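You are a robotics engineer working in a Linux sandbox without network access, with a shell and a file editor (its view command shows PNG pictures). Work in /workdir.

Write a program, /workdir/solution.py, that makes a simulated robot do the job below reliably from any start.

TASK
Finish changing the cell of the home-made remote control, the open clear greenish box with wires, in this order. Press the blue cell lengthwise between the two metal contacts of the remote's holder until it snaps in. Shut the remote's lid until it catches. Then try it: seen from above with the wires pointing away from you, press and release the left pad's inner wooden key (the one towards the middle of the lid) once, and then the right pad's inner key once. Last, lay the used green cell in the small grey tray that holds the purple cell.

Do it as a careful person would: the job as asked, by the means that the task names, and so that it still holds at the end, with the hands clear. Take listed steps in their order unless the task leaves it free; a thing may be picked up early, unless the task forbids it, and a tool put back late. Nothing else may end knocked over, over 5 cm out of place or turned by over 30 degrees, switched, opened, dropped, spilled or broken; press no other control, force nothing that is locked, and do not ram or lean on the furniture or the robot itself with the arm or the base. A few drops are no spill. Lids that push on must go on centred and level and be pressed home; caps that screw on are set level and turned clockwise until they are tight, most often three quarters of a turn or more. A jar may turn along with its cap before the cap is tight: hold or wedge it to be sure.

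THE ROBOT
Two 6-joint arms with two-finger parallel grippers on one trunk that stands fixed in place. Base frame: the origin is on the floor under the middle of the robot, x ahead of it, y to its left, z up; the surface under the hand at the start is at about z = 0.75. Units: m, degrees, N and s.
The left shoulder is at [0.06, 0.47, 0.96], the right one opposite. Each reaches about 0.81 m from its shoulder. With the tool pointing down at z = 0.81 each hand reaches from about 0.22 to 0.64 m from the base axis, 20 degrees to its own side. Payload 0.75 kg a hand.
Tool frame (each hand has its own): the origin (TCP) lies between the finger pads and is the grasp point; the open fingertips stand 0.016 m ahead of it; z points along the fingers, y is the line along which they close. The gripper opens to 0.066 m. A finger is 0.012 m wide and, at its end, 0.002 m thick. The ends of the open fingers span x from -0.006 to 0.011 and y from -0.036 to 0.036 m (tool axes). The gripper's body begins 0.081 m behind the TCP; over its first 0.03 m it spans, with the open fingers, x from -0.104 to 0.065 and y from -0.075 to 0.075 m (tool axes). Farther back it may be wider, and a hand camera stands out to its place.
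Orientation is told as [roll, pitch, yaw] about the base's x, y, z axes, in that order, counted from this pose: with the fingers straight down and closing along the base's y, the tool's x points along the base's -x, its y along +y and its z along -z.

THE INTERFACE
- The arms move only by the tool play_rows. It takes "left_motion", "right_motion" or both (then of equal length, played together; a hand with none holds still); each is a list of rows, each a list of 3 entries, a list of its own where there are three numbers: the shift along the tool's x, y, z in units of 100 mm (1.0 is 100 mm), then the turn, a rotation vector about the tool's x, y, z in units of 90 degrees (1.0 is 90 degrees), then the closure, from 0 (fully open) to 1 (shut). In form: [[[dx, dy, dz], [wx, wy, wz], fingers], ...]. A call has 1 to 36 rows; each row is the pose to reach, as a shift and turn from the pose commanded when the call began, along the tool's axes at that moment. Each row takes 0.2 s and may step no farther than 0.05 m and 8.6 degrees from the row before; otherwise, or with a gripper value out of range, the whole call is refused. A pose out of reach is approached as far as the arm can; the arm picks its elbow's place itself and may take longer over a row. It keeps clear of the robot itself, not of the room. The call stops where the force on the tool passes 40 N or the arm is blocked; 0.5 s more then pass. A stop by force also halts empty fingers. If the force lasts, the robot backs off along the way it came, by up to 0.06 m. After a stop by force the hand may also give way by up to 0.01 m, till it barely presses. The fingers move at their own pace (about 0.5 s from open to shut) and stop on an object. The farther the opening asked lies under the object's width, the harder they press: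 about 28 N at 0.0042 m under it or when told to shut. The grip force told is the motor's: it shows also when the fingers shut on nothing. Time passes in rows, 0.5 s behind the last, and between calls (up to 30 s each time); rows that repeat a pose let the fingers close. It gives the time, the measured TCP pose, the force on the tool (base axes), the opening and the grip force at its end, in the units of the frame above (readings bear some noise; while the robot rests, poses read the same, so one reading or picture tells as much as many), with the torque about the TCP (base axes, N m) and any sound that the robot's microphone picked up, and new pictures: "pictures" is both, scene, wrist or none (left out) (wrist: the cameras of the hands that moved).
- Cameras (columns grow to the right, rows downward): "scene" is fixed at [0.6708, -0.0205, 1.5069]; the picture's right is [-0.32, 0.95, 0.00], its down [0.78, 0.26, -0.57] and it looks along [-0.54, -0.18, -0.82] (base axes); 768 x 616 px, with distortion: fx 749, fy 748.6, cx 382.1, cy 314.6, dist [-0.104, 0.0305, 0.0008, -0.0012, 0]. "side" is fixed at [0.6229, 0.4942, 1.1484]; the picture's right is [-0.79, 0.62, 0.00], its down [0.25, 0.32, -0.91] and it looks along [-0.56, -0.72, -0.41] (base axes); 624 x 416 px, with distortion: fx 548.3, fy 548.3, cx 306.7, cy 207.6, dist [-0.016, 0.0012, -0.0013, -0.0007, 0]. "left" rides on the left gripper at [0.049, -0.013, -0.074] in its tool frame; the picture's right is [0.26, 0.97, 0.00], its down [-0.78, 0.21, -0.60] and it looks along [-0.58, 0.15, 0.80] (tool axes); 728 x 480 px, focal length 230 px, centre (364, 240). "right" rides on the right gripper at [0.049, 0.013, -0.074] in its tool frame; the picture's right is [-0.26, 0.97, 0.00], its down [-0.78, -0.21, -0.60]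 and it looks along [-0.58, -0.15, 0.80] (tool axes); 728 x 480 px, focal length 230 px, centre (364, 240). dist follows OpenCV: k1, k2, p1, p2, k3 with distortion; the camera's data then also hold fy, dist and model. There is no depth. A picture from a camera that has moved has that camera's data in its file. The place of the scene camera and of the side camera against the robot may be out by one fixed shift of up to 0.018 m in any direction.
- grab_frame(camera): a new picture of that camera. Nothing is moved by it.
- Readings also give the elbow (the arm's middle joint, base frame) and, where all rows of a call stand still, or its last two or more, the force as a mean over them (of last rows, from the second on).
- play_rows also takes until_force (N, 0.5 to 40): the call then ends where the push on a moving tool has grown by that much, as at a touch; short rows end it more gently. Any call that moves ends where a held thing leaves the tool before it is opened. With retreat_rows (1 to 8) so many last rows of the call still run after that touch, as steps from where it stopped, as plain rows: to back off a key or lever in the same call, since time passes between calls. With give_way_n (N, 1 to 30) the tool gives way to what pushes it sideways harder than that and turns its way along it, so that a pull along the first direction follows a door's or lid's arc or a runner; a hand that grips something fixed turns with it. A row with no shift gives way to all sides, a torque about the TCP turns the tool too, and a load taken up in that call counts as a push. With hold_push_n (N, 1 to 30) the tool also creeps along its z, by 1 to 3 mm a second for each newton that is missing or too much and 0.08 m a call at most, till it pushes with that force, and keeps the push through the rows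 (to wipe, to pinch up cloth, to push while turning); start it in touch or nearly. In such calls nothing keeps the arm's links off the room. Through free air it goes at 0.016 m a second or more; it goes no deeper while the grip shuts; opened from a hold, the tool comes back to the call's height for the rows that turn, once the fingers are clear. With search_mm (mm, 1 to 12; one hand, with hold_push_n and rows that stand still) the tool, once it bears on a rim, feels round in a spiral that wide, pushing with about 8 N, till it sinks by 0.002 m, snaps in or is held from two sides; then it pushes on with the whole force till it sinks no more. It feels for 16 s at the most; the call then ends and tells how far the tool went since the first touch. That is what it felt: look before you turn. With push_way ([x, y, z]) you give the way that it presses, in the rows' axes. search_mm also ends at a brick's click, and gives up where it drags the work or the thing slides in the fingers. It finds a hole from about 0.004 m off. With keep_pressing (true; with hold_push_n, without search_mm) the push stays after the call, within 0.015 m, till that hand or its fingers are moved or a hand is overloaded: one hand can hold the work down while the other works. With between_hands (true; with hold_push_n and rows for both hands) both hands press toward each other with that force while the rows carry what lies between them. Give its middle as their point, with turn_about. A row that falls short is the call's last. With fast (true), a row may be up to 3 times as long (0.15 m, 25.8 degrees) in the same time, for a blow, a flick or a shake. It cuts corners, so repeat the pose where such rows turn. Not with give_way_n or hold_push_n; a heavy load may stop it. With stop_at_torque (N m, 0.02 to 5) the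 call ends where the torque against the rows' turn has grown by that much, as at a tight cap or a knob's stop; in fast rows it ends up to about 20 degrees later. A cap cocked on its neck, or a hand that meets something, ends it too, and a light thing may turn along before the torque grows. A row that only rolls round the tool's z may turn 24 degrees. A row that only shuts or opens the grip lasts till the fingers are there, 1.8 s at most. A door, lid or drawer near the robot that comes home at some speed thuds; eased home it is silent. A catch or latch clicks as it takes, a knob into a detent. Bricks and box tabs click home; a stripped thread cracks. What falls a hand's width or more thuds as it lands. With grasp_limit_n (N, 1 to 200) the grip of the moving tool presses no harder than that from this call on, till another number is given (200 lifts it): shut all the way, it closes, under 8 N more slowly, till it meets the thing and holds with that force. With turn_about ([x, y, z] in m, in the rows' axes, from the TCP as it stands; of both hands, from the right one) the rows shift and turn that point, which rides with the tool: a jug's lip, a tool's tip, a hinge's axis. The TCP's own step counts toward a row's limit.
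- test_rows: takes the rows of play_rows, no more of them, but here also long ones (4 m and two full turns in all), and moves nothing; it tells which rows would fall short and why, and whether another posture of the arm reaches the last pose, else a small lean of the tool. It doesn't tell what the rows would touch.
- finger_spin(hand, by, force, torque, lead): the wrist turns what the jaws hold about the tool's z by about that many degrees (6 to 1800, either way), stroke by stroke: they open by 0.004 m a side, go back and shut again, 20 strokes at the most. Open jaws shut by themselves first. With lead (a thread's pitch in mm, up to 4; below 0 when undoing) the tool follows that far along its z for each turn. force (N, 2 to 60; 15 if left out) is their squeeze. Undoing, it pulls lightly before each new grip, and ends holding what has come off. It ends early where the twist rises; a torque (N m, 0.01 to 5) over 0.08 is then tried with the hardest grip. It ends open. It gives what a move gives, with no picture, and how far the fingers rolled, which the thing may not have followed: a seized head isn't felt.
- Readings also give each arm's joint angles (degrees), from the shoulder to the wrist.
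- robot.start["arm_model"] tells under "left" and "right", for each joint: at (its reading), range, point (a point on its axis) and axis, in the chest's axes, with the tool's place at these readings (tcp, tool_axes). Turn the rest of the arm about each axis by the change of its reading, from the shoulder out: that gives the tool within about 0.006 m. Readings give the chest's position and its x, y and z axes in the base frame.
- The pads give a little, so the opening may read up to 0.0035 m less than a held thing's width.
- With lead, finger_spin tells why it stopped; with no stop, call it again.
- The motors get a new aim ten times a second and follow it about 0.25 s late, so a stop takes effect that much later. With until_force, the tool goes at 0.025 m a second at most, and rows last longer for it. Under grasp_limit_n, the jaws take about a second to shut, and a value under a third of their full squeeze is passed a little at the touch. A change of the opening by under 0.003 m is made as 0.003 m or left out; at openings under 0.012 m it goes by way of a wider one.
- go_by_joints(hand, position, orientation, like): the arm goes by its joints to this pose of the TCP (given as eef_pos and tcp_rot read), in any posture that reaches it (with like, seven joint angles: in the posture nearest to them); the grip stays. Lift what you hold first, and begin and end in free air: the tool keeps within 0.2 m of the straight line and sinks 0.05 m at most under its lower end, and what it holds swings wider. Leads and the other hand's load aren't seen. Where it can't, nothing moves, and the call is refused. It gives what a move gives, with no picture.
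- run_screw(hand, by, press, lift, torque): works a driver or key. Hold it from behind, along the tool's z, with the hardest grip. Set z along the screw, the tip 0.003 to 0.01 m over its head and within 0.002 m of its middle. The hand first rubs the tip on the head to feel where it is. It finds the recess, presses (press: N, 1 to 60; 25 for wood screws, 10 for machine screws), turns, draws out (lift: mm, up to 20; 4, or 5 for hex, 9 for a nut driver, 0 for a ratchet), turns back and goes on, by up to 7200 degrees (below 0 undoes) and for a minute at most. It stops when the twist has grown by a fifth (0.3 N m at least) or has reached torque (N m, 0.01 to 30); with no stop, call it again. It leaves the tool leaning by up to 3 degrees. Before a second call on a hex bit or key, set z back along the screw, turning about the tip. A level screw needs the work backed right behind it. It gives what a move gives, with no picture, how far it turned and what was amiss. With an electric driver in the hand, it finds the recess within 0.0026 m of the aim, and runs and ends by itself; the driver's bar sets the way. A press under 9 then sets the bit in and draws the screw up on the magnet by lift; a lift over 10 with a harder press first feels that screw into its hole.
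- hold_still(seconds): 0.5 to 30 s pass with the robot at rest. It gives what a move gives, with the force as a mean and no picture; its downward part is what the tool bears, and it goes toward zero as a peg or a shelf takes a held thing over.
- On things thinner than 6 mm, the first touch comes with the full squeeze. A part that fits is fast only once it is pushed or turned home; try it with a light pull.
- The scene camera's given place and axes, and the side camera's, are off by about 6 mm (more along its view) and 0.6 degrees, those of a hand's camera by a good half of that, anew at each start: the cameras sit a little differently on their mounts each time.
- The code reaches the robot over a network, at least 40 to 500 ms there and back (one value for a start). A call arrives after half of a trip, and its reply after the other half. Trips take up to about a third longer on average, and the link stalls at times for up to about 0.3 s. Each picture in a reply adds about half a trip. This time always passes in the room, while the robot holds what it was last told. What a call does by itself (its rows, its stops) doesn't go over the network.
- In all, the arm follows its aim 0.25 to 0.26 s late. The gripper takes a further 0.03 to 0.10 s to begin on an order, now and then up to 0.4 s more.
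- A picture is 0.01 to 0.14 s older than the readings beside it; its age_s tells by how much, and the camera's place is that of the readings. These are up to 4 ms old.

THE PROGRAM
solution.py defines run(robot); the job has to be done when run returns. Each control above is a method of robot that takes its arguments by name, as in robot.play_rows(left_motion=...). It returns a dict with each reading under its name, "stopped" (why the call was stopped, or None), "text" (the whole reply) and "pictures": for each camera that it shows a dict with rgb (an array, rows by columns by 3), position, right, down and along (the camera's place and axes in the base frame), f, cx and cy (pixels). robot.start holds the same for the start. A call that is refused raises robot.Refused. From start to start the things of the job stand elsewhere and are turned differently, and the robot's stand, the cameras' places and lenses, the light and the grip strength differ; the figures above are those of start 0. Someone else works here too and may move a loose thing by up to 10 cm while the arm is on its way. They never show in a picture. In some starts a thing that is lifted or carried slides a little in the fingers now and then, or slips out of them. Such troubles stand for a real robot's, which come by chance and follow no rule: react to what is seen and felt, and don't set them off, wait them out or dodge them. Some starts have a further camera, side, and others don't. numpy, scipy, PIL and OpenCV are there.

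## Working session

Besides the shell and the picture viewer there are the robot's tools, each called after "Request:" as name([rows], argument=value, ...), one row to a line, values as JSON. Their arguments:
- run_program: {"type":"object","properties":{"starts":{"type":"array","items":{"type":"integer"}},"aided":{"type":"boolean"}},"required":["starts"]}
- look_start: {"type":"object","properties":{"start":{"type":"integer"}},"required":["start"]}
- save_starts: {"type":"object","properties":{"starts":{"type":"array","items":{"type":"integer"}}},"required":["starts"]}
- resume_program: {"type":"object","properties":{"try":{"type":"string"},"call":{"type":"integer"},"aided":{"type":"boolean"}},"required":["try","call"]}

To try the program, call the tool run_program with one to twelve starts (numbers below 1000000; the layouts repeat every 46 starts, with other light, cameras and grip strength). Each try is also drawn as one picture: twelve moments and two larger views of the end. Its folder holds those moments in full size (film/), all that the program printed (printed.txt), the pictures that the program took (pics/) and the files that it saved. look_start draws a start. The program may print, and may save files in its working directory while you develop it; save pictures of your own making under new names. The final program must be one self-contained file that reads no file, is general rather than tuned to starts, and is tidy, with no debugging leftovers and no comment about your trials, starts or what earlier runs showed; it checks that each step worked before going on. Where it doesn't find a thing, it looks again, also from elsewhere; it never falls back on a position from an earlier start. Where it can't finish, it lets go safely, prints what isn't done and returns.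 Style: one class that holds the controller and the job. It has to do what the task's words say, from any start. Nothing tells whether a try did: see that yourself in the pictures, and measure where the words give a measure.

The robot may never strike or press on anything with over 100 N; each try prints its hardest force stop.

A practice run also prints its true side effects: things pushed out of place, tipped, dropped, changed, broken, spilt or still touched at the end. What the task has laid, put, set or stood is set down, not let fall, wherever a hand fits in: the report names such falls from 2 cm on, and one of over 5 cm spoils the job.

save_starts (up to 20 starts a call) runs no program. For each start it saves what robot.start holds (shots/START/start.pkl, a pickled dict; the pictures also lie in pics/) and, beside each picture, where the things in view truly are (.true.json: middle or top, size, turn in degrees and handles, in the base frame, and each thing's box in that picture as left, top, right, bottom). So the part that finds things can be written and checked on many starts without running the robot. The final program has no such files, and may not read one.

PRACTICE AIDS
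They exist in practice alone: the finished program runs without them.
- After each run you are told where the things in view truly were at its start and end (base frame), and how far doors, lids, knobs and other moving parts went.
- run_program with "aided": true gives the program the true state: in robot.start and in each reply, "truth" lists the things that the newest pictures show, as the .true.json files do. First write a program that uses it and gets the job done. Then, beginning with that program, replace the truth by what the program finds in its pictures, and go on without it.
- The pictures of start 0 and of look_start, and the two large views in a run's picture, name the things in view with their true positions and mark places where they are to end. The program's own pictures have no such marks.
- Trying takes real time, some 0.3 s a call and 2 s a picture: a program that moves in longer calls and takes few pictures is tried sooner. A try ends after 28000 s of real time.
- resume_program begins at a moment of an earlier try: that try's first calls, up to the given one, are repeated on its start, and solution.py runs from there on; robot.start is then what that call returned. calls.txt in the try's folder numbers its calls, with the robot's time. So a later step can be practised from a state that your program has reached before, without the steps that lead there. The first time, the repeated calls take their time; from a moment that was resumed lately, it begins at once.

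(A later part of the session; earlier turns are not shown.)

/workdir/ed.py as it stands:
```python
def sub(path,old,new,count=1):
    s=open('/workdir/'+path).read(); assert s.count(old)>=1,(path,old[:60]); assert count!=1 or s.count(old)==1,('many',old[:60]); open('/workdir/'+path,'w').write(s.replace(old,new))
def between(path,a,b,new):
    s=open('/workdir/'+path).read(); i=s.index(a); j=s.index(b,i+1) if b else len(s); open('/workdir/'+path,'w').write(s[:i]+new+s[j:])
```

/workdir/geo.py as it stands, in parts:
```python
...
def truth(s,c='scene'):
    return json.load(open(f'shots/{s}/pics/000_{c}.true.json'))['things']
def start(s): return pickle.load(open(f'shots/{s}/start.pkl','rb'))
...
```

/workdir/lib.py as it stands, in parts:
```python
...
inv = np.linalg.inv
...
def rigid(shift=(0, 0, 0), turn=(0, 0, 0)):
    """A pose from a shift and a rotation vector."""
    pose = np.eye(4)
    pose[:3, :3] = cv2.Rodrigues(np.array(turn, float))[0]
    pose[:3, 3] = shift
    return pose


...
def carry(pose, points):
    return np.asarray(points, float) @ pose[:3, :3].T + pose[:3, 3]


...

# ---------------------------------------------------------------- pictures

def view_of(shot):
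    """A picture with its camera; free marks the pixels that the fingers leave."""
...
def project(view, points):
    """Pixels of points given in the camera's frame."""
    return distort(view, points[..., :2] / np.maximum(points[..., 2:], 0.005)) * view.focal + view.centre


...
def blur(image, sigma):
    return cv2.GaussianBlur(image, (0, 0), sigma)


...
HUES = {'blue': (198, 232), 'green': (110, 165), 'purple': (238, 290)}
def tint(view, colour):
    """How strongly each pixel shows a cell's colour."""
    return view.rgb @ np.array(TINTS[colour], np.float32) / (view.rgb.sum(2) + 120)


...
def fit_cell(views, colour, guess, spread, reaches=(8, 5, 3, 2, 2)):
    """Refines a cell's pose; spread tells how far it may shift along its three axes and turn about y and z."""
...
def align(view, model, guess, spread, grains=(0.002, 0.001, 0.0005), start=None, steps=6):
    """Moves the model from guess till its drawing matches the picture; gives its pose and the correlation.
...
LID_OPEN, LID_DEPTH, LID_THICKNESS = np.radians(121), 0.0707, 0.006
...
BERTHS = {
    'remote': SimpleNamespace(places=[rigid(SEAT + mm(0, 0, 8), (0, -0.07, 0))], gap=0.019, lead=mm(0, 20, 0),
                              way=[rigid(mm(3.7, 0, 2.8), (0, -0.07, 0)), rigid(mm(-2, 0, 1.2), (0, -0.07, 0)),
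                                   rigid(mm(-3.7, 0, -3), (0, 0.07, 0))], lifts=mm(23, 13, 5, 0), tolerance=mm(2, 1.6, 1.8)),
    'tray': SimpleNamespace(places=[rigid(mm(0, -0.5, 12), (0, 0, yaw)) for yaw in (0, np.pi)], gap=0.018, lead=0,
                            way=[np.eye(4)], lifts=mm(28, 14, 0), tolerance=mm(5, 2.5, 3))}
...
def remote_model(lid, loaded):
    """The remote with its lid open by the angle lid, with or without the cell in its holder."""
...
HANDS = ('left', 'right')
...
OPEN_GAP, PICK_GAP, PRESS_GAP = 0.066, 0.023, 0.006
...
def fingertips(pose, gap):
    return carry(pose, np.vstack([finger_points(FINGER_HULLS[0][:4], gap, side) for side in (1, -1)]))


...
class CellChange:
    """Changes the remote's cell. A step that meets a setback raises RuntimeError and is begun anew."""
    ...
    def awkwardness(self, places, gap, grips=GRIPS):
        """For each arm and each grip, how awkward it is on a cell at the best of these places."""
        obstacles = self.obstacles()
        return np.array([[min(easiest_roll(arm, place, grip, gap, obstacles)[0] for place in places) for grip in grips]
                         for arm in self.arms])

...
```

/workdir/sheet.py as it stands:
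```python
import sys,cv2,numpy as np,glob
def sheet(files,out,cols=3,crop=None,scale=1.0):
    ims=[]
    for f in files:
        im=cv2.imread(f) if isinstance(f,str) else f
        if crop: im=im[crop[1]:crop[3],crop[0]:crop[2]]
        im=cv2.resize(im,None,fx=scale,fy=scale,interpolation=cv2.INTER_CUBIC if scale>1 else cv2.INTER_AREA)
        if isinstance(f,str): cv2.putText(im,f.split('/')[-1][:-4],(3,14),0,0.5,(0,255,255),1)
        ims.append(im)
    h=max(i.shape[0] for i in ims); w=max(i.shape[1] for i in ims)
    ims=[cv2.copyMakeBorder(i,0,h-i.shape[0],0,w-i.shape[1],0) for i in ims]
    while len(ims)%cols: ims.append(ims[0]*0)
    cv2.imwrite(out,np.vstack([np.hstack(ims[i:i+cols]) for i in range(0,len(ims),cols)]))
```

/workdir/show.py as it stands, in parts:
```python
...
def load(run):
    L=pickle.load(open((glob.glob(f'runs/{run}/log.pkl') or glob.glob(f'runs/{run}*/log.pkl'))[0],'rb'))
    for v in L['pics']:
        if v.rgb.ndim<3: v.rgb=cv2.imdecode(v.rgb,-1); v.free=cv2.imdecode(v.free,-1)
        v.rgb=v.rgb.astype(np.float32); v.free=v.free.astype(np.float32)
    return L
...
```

```bash
cd /workdir; cat geo.py | head -30; cat > s4.py <<'E'
from show import *
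import json,glob
from geo import truth
def things(s):
    T={}
    for f in glob.glob(f'shots/{s}/pics/*.true.json'):
        d=json.load(open(f)); d=d if isinstance(d,list) else d.get('things',d)
        for t in d:
            n=t['name']
            if n=='lithium cell': n='purple' if t['centre'][2]>.759 and t['centre'][1]>0.03 and abs(t['yaw']+89)<3 else 'blue' if t['yaw']==-90 and t['centre'][1]<0 else 'green'
            if 'centre' in t: T[n]=t
    return T
def ctl(s):
    J=CellChange(SimpleNamespace(start=pickle.load(open(f'shots/{s}/start.pkl','rb')))); T=things(s)
    for n,k in (('remote','remote control'),('tray','cell tray'),('blue','blue'),('green','green')):
        if k in T: t=T[k]; J.places[n]=rigid(t['centre'] if n in HUES else [*t['centre'][:2],t['foot_top_z'][0]],[0,0,np.radians(t['yaw'])])
    return J
if __name__=='__main__':
  for s in range(40):
    J=ctl(s); P=J.places
    if 'blue' not in P: print(s,'no blue'); continue
    here=J.awkwardness([P['blue']],PICK_GAP); there=J.awkwardness([P['remote']@p for p in BERTHS['remote'].places],.019)
    J.lid=0; g=J.awkwardness([P['green']],PICK_GAP).min() if 'green' in P else -1
    print(s,'blue in R',carry(inv(P['remote']),P['blue'][:3,3])[:2].__mul__(1e3).round(),'here %.1f there %.1f both %.1f green %.1f'%(here.min(),there.min(),(here+there).min(),g),end=' | ' if s%2==0 else '\n')
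E
python s4.py
```

```text
import json,pickle,numpy as np,cv2
def truth(s,c='scene'):
    return json.load(open(f'shots/{s}/pics/000_{c}.true.json'))['things']
def start(s): return pickle.load(open(f'shots/{s}/start.pkl','rb'))
def proj(p,P):
    P=np.atleast_2d(np.asarray(P,float)); d=P-p['position']
    z=d@p['along']; x=d@p['right']/z; y=d@p['down']/z
    if 'dist' in p and p['dist'] is not None:
        k1,k2,p1,p2,k3=p['dist']; r2=x*x+y*y; f=1+k1*r2+k2*r2*r2+k3*r2**3
        x,y=x*f+2*p1*x*y+p2*(r2+2*x*x), y*f+p1*(r2+2*y*y)+2*p2*x*y
    return np.stack([p['cx']+p['f']*x,p['cy']+p.get('fy',p['f'])*y],-1)
0 no blue
1 blue in R [  64. -292.] here 0.0 there 2.0 both 4.0 green 0.0
2 blue in R [ -6. 282.] here 0.0 there 1.0 both 26.6 green 0.0 | 3 blue in R [-240. -195.] here 0.0 there 1.0 both 1.2 green 0.0
4 blue in R [-88.  58.] here 0.0 there 0.8 both 0.8 green 0.0 | 5 no blue
6 blue in R [-202. -229.] here 0.0 there 2.7 both 6.4 green 0.0 | 7 no blue
8 blue in R [ -33. -134.] here 0.0 there 0.8 both 0.9 green 0.0 | 9 no blue
10 no blue
11 no blue
12 blue in R [ 12. -92.] here 7.7 there 0.8 both 9.1 green 0.0 | 13 no blue
14 no blue
15 blue in R [-116. -134.] here 0.0 there 1.6 both 3.2 green 0.0
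16 blue in R [239. 157.] here 0.0 there 3.6 both 9.3 green 0.0 | 17 blue in R [-151. -136.] here 0.0 there 0.8 both 1.6 green 0.0
18 blue in R [86.  5.] here 0.0 there 0.8 both 0.9 green 0.0 | 19 no blue
20 blue in R [196. 199.] here 0.0 there 0.8 both 8.5 green 0.1 | 21 no blue
22 no blue
23 blue in R [265. 186.] here 0.0 there 1.3 both 10.3 green 0.0
24 blue in R [92. 70.] here 0.0 there 0.8 both 0.9 green 0.0 | 25 no blue
26 blue in R [ 56. -98.] here 0.7 there 0.8 both 2.1 green 0.0 | 27 blue in R [ 199. -207.] here 0.0 there 1.0 both 6.5 green 0.0
28 blue in R [301. -32.] here 0.0 there 4.5 both 11.6 green 0.0 | 29 no blue
30 no blue
31 blue in R [-95. 157.] here 0.0 there 1.2 both 1.2 green 0.0
32 blue in R [120. -18.] here 0.0 there 0.8 both 0.9 green 0.0 | 33 no blue
34 no blue
35 blue in R [ 46. 137.] here 0.0 there 0.8 both 0.8 green 0.0
36 no blue
37 blue in R [  23. -137.] here 0.0 there 0.8 both 1.1 green 0.0
38 no blue
39 blue in R [-56. 155.] here 0.0 there 0.8 both 0.8 green 0.0
```

```bash
cd /workdir; python - <<'E'
from ed import *
sub('s4.py',"    return J\n","    if 'blue' not in J.places and 'tray' in J.places: J.places['blue']=rigid(J.places['tray'][:3,3]*(1,1,0)+(-.04,-.27,.757),(0,0,-np.pi/2))\n    return J\n")
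sub('s4.py',"for s in range(40):","for s in (0,5,7,9,10,11,13,14,19,21,22,25,29,30,33,34,36,38):")
E
python s4.py
```

```text
0 blue in R [  83. -109.] here 0.0 there 0.8 both 0.9 green 0.0 | 5 blue in R [121.  62.] here 0.0 there 0.8 both 0.9 green 0.0
7 blue in R [-205.  209.] here 0.0 there 1.8 both 5.3 green 0.0
9 no blue
10 blue in R [88. 48.] here 0.0 there 0.8 both 0.8 green 0.1 | 11 blue in R [ 81. 102.] here 0.0 there 0.8 both 0.9 green 0.0
13 blue in R [-86. -56.] here 0.5 there 0.8 both 1.5 green 0.0
14 blue in R [ 28. 190.] here 0.0 there 0.8 both 0.8 green 0.0 | 19 blue in R [-52.  80.] here 0.0 there 0.8 both 0.8 green 0.0
21 blue in R [134. 210.] here 0.0 there 1.8 both 5.3 green 0.0
22 blue in R [-138.  -34.] here 0.0 there 0.8 both 0.8 green 0.0 | 25 blue in R [  62. -297.] here 0.0 there 2.2 both 6.5 green 0.0
29 blue in R [ -49. -295.] here 0.0 there 2.3 both 6.5 green 0.0
30 blue in R [-108.   45.] here 0.0 there 0.8 both 0.8 green 0.0 | 33 blue in R [260.  68.] here 0.0 there 1.3 both 10.3 green 0.0
34 blue in R [ -44. -189.] here 0.0 there 1.1 both 1.2 green 0.0 | 36 blue in R [ 51. -62.] here 1.6 there 0.8 both 3.4 green 0.0 | 38 no blue
```

```bash
cd /workdir; cat > s5.py <<'E'
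from s4 import *
ims=[]
for s,name in ((9,'remote'),(31,'remote'),(7,'tray'),(30,'tray'),(22,'remote'),(34,'remote')):
    J=ctl(s); st=pickle.load(open(f'shots/{s}/start.pkl','rb')); v=view_of(st['pictures']['scene'])
    P=J.places.get(name,J.places['remote']); c=project(v,carry(inv(v.pose),P[:3,3])).astype(int)
    im=cv2.copyMakeBorder(v.rgb,200,200,200,200,cv2.BORDER_CONSTANT)[c[1]+200-80:c[1]+200+80,c[0]+200-100:c[0]+200+100,::-1].astype(np.uint8)
    im=cv2.resize(im,None,fx=2.5,fy=2.5,interpolation=cv2.INTER_CUBIC); cv2.putText(im,str(s),(3,14),0,.5,(255,255,255),1); ims.append(im)
sheet(ims,'v/a.png',3)
E
python s5.py
```

```text
(no output)
```

View /workdir/v/a.png

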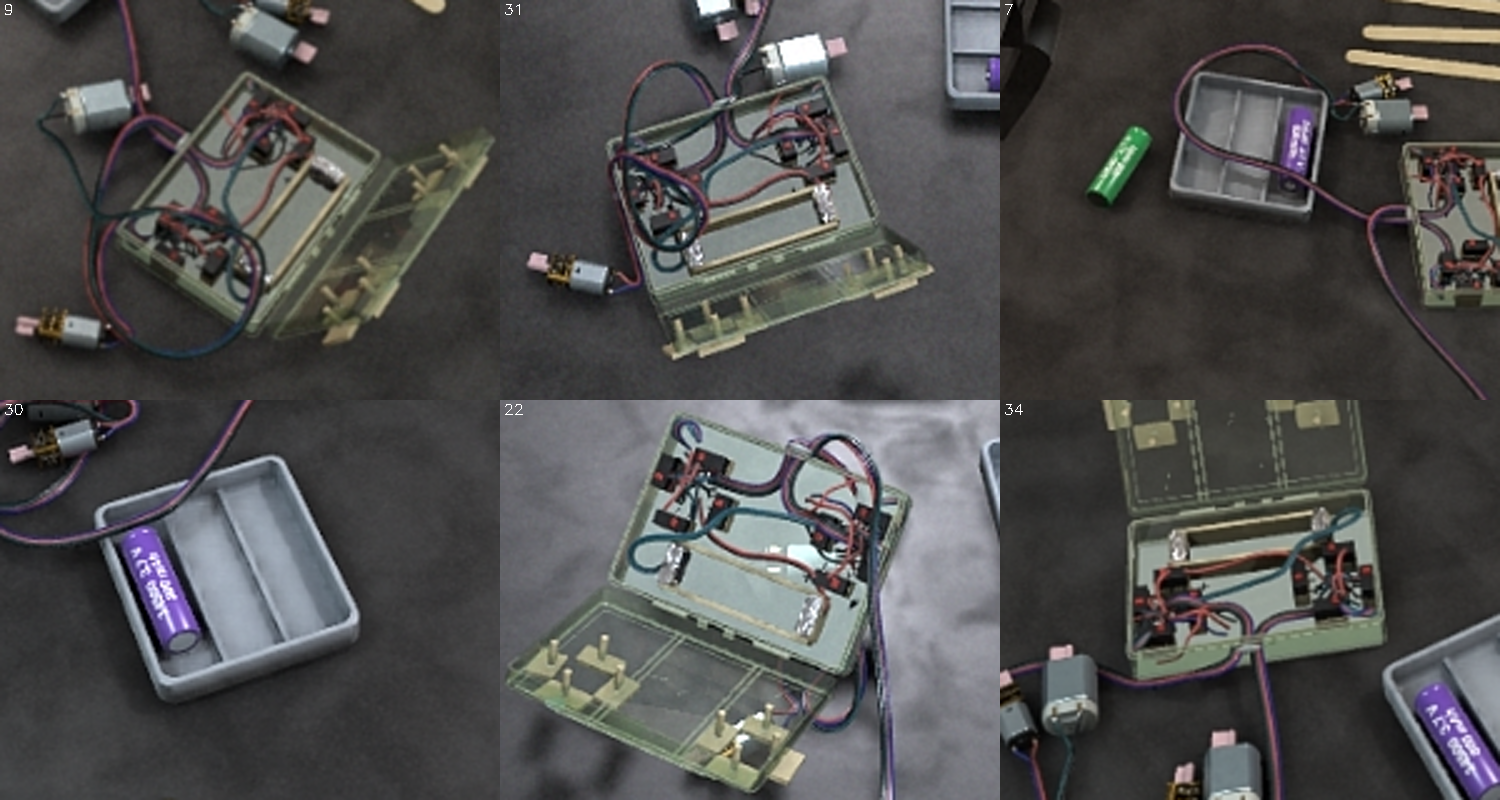

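```bash
cd /workdir; cat > s6.py <<'E'
from show import *
import copy
def true_in(v):
    t=v.truth['remote control']; T=rigid([*t['centre'][:2],.75],[0,0,np.radians(t['yaw'])]); return carry(inv(T),v.truth['blue']['centre'])*1e3
for run in ('013_start2','013_start13','013_start12','010_start2','010_start13','010_start12','010_start1','010_start9'):
    P=load(run)['pics']
    for a,b in zip(P,P[1:]):
        if a.tag=='' and b.tag=='' and 'blue' in a.found and 'remote' in a.found and 'remote' in b.found and a.loaded:
            out=[]
            for mode in (0,1):
                views=[]; sc=[]
                for v in (a,b):
                    w=copy.copy(v); 
                    if mode:
                        blue=cv2.morphologyEx((blur(tint(v,'blue'),1.0)>0.12).astype(np.uint8),cv2.MORPH_OPEN,np.ones((7,7)))
                        w.free=v.free*(1-cv2.dilate(cv2.morphologyEx(blue,cv2.MORPH_CLOSE,np.ones((9,9))),np.ones((7,7))))
                    R,s=align(w,remote_model(LID_OPEN,not mode),v.known['remote'],[.006]*3+[.03]*3,(.003,.0015,.0007)); sc.append(round(s,2))
                    views.append(SimpleNamespace(**{**vars(v),'pose':inv(R)@v.pose}))
                    if v is a: c=inv(R)@a.found['blue']
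                C=fit_cell(views,'blue',c,(0.003, 0.003, 0.006, 0.2, 0.05))[0]
                out.append(f"{sc} err{C[:3,3]*1e3-true_in(b)} {C[2,0]*57.3:.0f}")
            print(run[1:],a.n,true_in(b),*out)
E
python s6.py
```

```text
13_start2 43 [  0.5 -22.2  15. ] [0.64, 0.49] err[-4.5 -1.6 -4.3] 4 [0.76, 0.67] err[-2.6 -1.  -0.5] 5
13_start2 48 [  0.2 -21.4  11. ] [0.81, 0.75] err[-1.2 -0.9 -0.3] 2 [0.83, 0.73] err[-1.2 -0.9 -0.4] 1
13_start2 54 [ -0.6 -22.    9. ] [0.84, 0.73] err[-1.1 -0.4 -0.7] 7 [0.84, 0.73] err[-1.2 -0.4 -1.1] 7
13_start13 20 [  0.2 -22.   15. ] [0.81, 0.71] err[-0.8  0.2 -0.2] 4 [0.85, 0.82] err[-0.8  0.2  0.3] 4
13_start13 25 [ -0.8 -22.1   9. ] [0.85, 0.83] err[0. 0. 1.] 1 [0.85, 0.83] err[0.1 0.1 1. ] 0
13_start12 25 [  0.8 -22.   15. ] [0.77, 0.69] err[-1.  -0.2 -1. ] -1 [0.83, 0.8] err[-1.  -0.3 -0.8] -0
13_start12 30 [ -0.2 -22.    9. ] [0.84, 0.82] err[-0.  -0.3  0.5] 3 [0.84, 0.8] err[ 0.1 -0.4  0. ] 4
10_start2 26 [  0.5 -22.2  15. ] [0.75, 0.56] err[ 0.5  0.1 -0.1] 13 [0.8, 0.69] err[ 0.3 -0.1 -0.2] 13
10_start2 31 [ -0.2 -21.4  14. ] [0.8, 0.6] err[ 1.  -0.9  0.5] 13 [0.84, 0.74] err[ 0.8 -1.   0.3] 13
10_start2 36 [  0.5 -22.2  14. ] [0.8, 0.58] err[ 0.2 -0.1  0.2] 13 [0.84, 0.74] err[ 0.2 -0.3  0.2] 13
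10_start2 41 [ -0.3 -22.8  14. ] [0.79, 0.59] err[1.1 0.4 0.4] 12 [0.84, 0.75] err[1.  0.2 0.3] 12
10_start2 57 [  7.8 -21.2  15. ] [0.72, 0.56] err[ 0.3 -0.3  0.1] 14 [0.8, 0.7] err[ 0.2 -0.4  0. ] 14
10_start2 73 [ -0.1 -22.5  15. ] [0.75, 0.57] err[1.1 0.3 0.2] 13 [0.8, 0.72] err[0.9 0.1 0.1] 13
10_start2 78 [ -0.6 -21.6  14. ] [0.81, 0.59] err[ 1.4 -0.4  0.4] 12 [0.83, 0.75] err[ 1.4 -0.4  0.5] 12
10_start2 83 [ -0.1 -22.5   9. ] [0.84, 0.77] err[-0.7  0.3  0.4] 6 [0.84, 0.77] err[-0.7  0.3  0.2] 5
10_start13 19 [  3.8 -22.9  15. ] [0.73, 0.68] err[-0.2  0.2 -0. ] 15 [0.84, 0.82] err[-0.2  0.1 -0.1] 15
10_start13 25 [  4.8 -21.8  15. ] [0.74, 0.69] err[-1.3 -0.9 -0.4] 15 [0.84, 0.84] err[-1.2 -1.  -0.4] 15
10_start13 30 [  3.8 -22.9  15. ] [0.74, 0.7] err[-0.3  0.2 -0.3] 15 [0.84, 0.84] err[-0.3  0.2 -0.2] 16
10_start13 35 [  4.4 -22.9  15. ] [0.75, 0.7] err[-1.   0.3 -0.3] 15 [0.84, 0.84] err[-1.   0.3 -0.2] 15
10_start13 50 [ -0.6 -21.   15. ] [0.81, 0.74] err[-0.3 -0.4 -0.5] 14 [0.85, 0.81] err[-0.3 -0.4 -0.2] 14
10_start13 55 [  0.4 -22.   14. ] [0.82, 0.76] err[-1.2  0.3 -0.3] 14 [0.84, 0.84] err[-1.2  0.4  0. ] 14
10_start13 61 [ -0.6 -22.    9. ] [0.85, 0.83] err[-0.2  0.   1.2] 4 [0.85, 0.83] err[-0.1  0.1  0.9] 4
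10_start12 22 [ -0.8 -23.   15. ] [0.77, 0.77] err[ 1.   0.1 -1. ] -12 [0.84, 0.83] err[ 0.9 -0.  -0.9] -12
10_start12 36 [ -0.2 -23.   15. ] [0.8, 0.73] err[ 0.5  0.6 -1.4] 0 [0.85, 0.84] err[ 0.4  0.5 -0.9] -1
10_start12 41 [ -0.2 -22.    9. ] [0.82, 0.83] err[ 0.3 -0.2 -0.4] -1 [0.82, 0.83] err[ 0.2 -0.2 -0.6] -1
10_start1 19 [  0.2 -23.   15. ] [0.7, 0.66] err[ 0.1 -0.2 -0.8] -12 [0.83, 0.82] err[ 0.2 -0.3 -0.8] -12
10_start9 18 [  0.3 -22.2  15. ] [0.75, 0.61] err[-0.  -0.5 -0.9] -4 [0.82, 0.75] err[-0.  -0.7 -0.6] -4
10_start9 23 [  0.3 -22.2  11. ] [0.82, 0.76] err[-0.1 -0.2 -1. ] 3 [0.81, 0.77] err[-0.1 -0.2 -0.9] 3
10_start9 28 [ -0.7 -22.1   9. ] [0.81, 0.76] err[ 0.9 -0.3  0.8] -2 [0.78, 0.73] err[ 0.8 -0.3  0.4] -2
```

```bash
cd /workdir; python - <<'E'
from show import *
import glob
for d in sorted(glob.glob('runs/01[03]_*')+glob.glob('runs/009_*')):
    L=pickle.load(open(d+'/log.pkl','rb')); C=L['calls']
    for a,b in zip(C,C[1:]):
        for h in HANDS:
            if b['tag']=='put' and a['arms'][h][2]<0.0135 and b['arms'][h][2]>0.0145:
                v=[v for v in L['pics'] if v.t<=a['t']+.01 and v.cam==h][-1]
                if 'tray' in v.found:
                    T=inv(v.found['tray'])@v.tool
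                    f=fingertips(T,0.0126)*1e3
                    print(d[5:],h,b['arms'][h][2],'tips Y %.1f %.1f z %.1f %.1f'%(f[:4,1].mean(),f[4:,1].mean(),f[:4,2].min(),f[4:,2].min()),(T@v.inhand)[:3,3]*1e3)
E
grep -h "held [0-9]" runs/013_*/log.txt runs/010_*/log.txt | cut -c1-100 | awk '{$1="";print}' | tr '\n' ';' | cut -c1-3000
```

```text
009_start26 left 0.0177 tips Y -10.3 4.3 z 6.4 6.6 [-0.7 -2.6 10.3]
009_start28 left 0.0179 tips Y 8.7 -5.9 z 10.2 10.2 [1.3 1.3 9. ]
010_start12 left 0.0175 tips Y 5.8 -8.8 z 8.3 8.3 [-0.1 -1.6 11.3]
010_start13 left 0.0185 tips Y 5.8 -8.8 z 8.8 8.7 [ 4.6 -2.  11.3]
010_start2 left 0.0175 tips Y 5.6 -9.0 z 11.5 11.4 [ 0.2 -1.9 12.4]
013_start12 left 0.0184 tips Y 5.4 -9.2 z 7.8 8.0 [-0.8 -1.9 12.1]
013_start13 left 0.0185 tips Y -8.0 6.6 z 5.8 6.1 [-0.1 -1.1 12.6]
013_start2 left 0.0185 tips Y -6.4 8.2 z 6.3 6.6 [-2.1  0.3 11.9]
 14 [0.94] 0.0125 [11.2 -0.2 0.3] 21.1 taken [10. 0. 0.7] 21.0; 15 [0.52, 1.0] 0.0125 [10.4 -0.2 8.4] 40.6 taken [10.4 -0.2 8.4] 40.6; 19 [0.77] 0.0124 [-1. -0.1 -5.5] -0.7 taken [-1.5 -0. -4.3] -0.4; 68 [0.73] 0.0124 [ 1.3 -0.1 -4.8] -3.4 taken [ 1.1 0. -4.6] -3.5; 14 [0.88] 0.0125 [-2.8 -0. -4.3] -0.9 taken [-2.8 -0. -3.4] -0.3; 58 [0.58, 0.65] 0.0125 [-0.3 0.1 -6.2] 3.6 taken [ 0.1 0. -6.5] 2.1; 15 [0.95] 0.0126 [-1.1 0.1 -6. ] 0.9 taken [-0.6 0. -5.2] 0.6; 23 [1.0] 0.0126 [-2. -0.3 -5.2] -6.7 taken [-2. 0. -5.6] -7.3; 83 [0.71] 0.0126 [-1.7 0. -5.4] 2.2 taken [-1.3 0. -4. ] 0.6; 85 [0.65, 0.75] 0.0126 [-1.9 0.4 -5. ] 2.0 taken [-1.9 0.4 -5. ] 2.0; 14 [0.78] 0.0128 [ 2. 0.1 -6.5] 4.5 taken [ 1.8 0. -6. ] 4.5; 15 [0.9] 0.0125 [-1.3 0.1 -5.8] 1.5 taken [-1. 0. -5.6] 1.0; 23 [0.93] 0.0125 [-0.8 -0.2 -4.5] -0.3 taken [-0.8 -0. -4.2] -0.2; 12 [0.99] 0.0125 [11.6 -0.3 -1.1] 18.1 taken [12.2 0. -1.2] 19.2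; 29 [0.91] 0.0125 [12.2 -0.4 0.9] 22.6 taken [12.1 -0. 0.9] 22.8; 41 [0.7, 0.73] 0.0125 [-5. -0.2 2.5] 21.5 taken [-5. -0.2 2.5] 21.5; 42 [0.66, 0.69] 0.0125 [-2.5 -0.3 2.2] 16.0 taken [-5. -0.2 2.5] 21.5; 43 [0.48, 0.65] 0.0125 [-0.8 -0.6 -2.5] 21.3 taken [-5. -0.2 2.5] 21.5; 52 [0.82] 0.0119 [10. 0.5 3.4] 23.5 taken [9.8 0. 3.7] 24.1; 63 [0.94] 0.0125 [12.3 -0.4 -1.5] 20.6 taken [12.4 0. -1.4] 21.0; 74 [0.92] 0.0125 [-12.1 0. 3.1] 20.5 taken [-11.9 0. 2.9] 21.0; 16 [1.0] 0.0126 [ 3.4 0.3 -4.2] 5.4 taken [ 2.3 0. -4.2] 4.3; 30 [1.0] 0.0124 [ 0.3 0.3 -2.5] 7.4 taken [-0.2 0. -2.3] 3.9; 68 [0.88] 0.0126 [-0.6 -0.4 -4.9] -1.1 taken [-0.5 0. -4.8] 1.5; 12 [0.62, 0.67] 0.0124 [ 0.7 0.5 -3.1] -1.3 taken [ 0.8 0. -4.9] 3.2; 43 [0.92] 0.0126 [-1.9 0.2 -1.2] -2.6 taken [-1.5 -0. -0.8] -3.5; 92 [0.73] 0.0124 [ 0.3 -0.7 -2.7] -4.5 taken [ 0.2 0. -2.9] -6.2; 13 [0.76] 0.0126 [-0.1 0.8 -3.7] 6.6 taken [-0.2 0. -3.5] 3.1; 19 [0.89] 0.0126 [-1.7 -0.3 -4.6] -2.7 taken [-1.7 -0. -5.1] -3.8; 25 [0.45, 0.96] 0.0126 [-2.7 -0.1 -1.4] -20.5 taken [-2.7 -0.1 -1.4] -20.5; 50 [1.0] 0.0126 [-10.2 0.4 -0.3] -14.1 taken [-10.1 0. 0.5] -14.8; 66 [1.0] 0.0126 [-7.5 0.1 -3.2] -8.6 taken [-7.8 0. -3. ] -6.3; 113 [0.85] 0.0115 [-1.3 -0.6 -3. ] -1.4 taken [-1.1 0. -3.7] -2.0; 120 [0.97] 0.0126 [ 2. -0.4 -3.8] -3.8 taken [ 2.1 -0. -3.9] -1.3; 12 [0.96] 0.0125 [ 0.8 0.6 -5. ] 11.9 taken [ 0.5 -0. -4.1] 10.0;
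```

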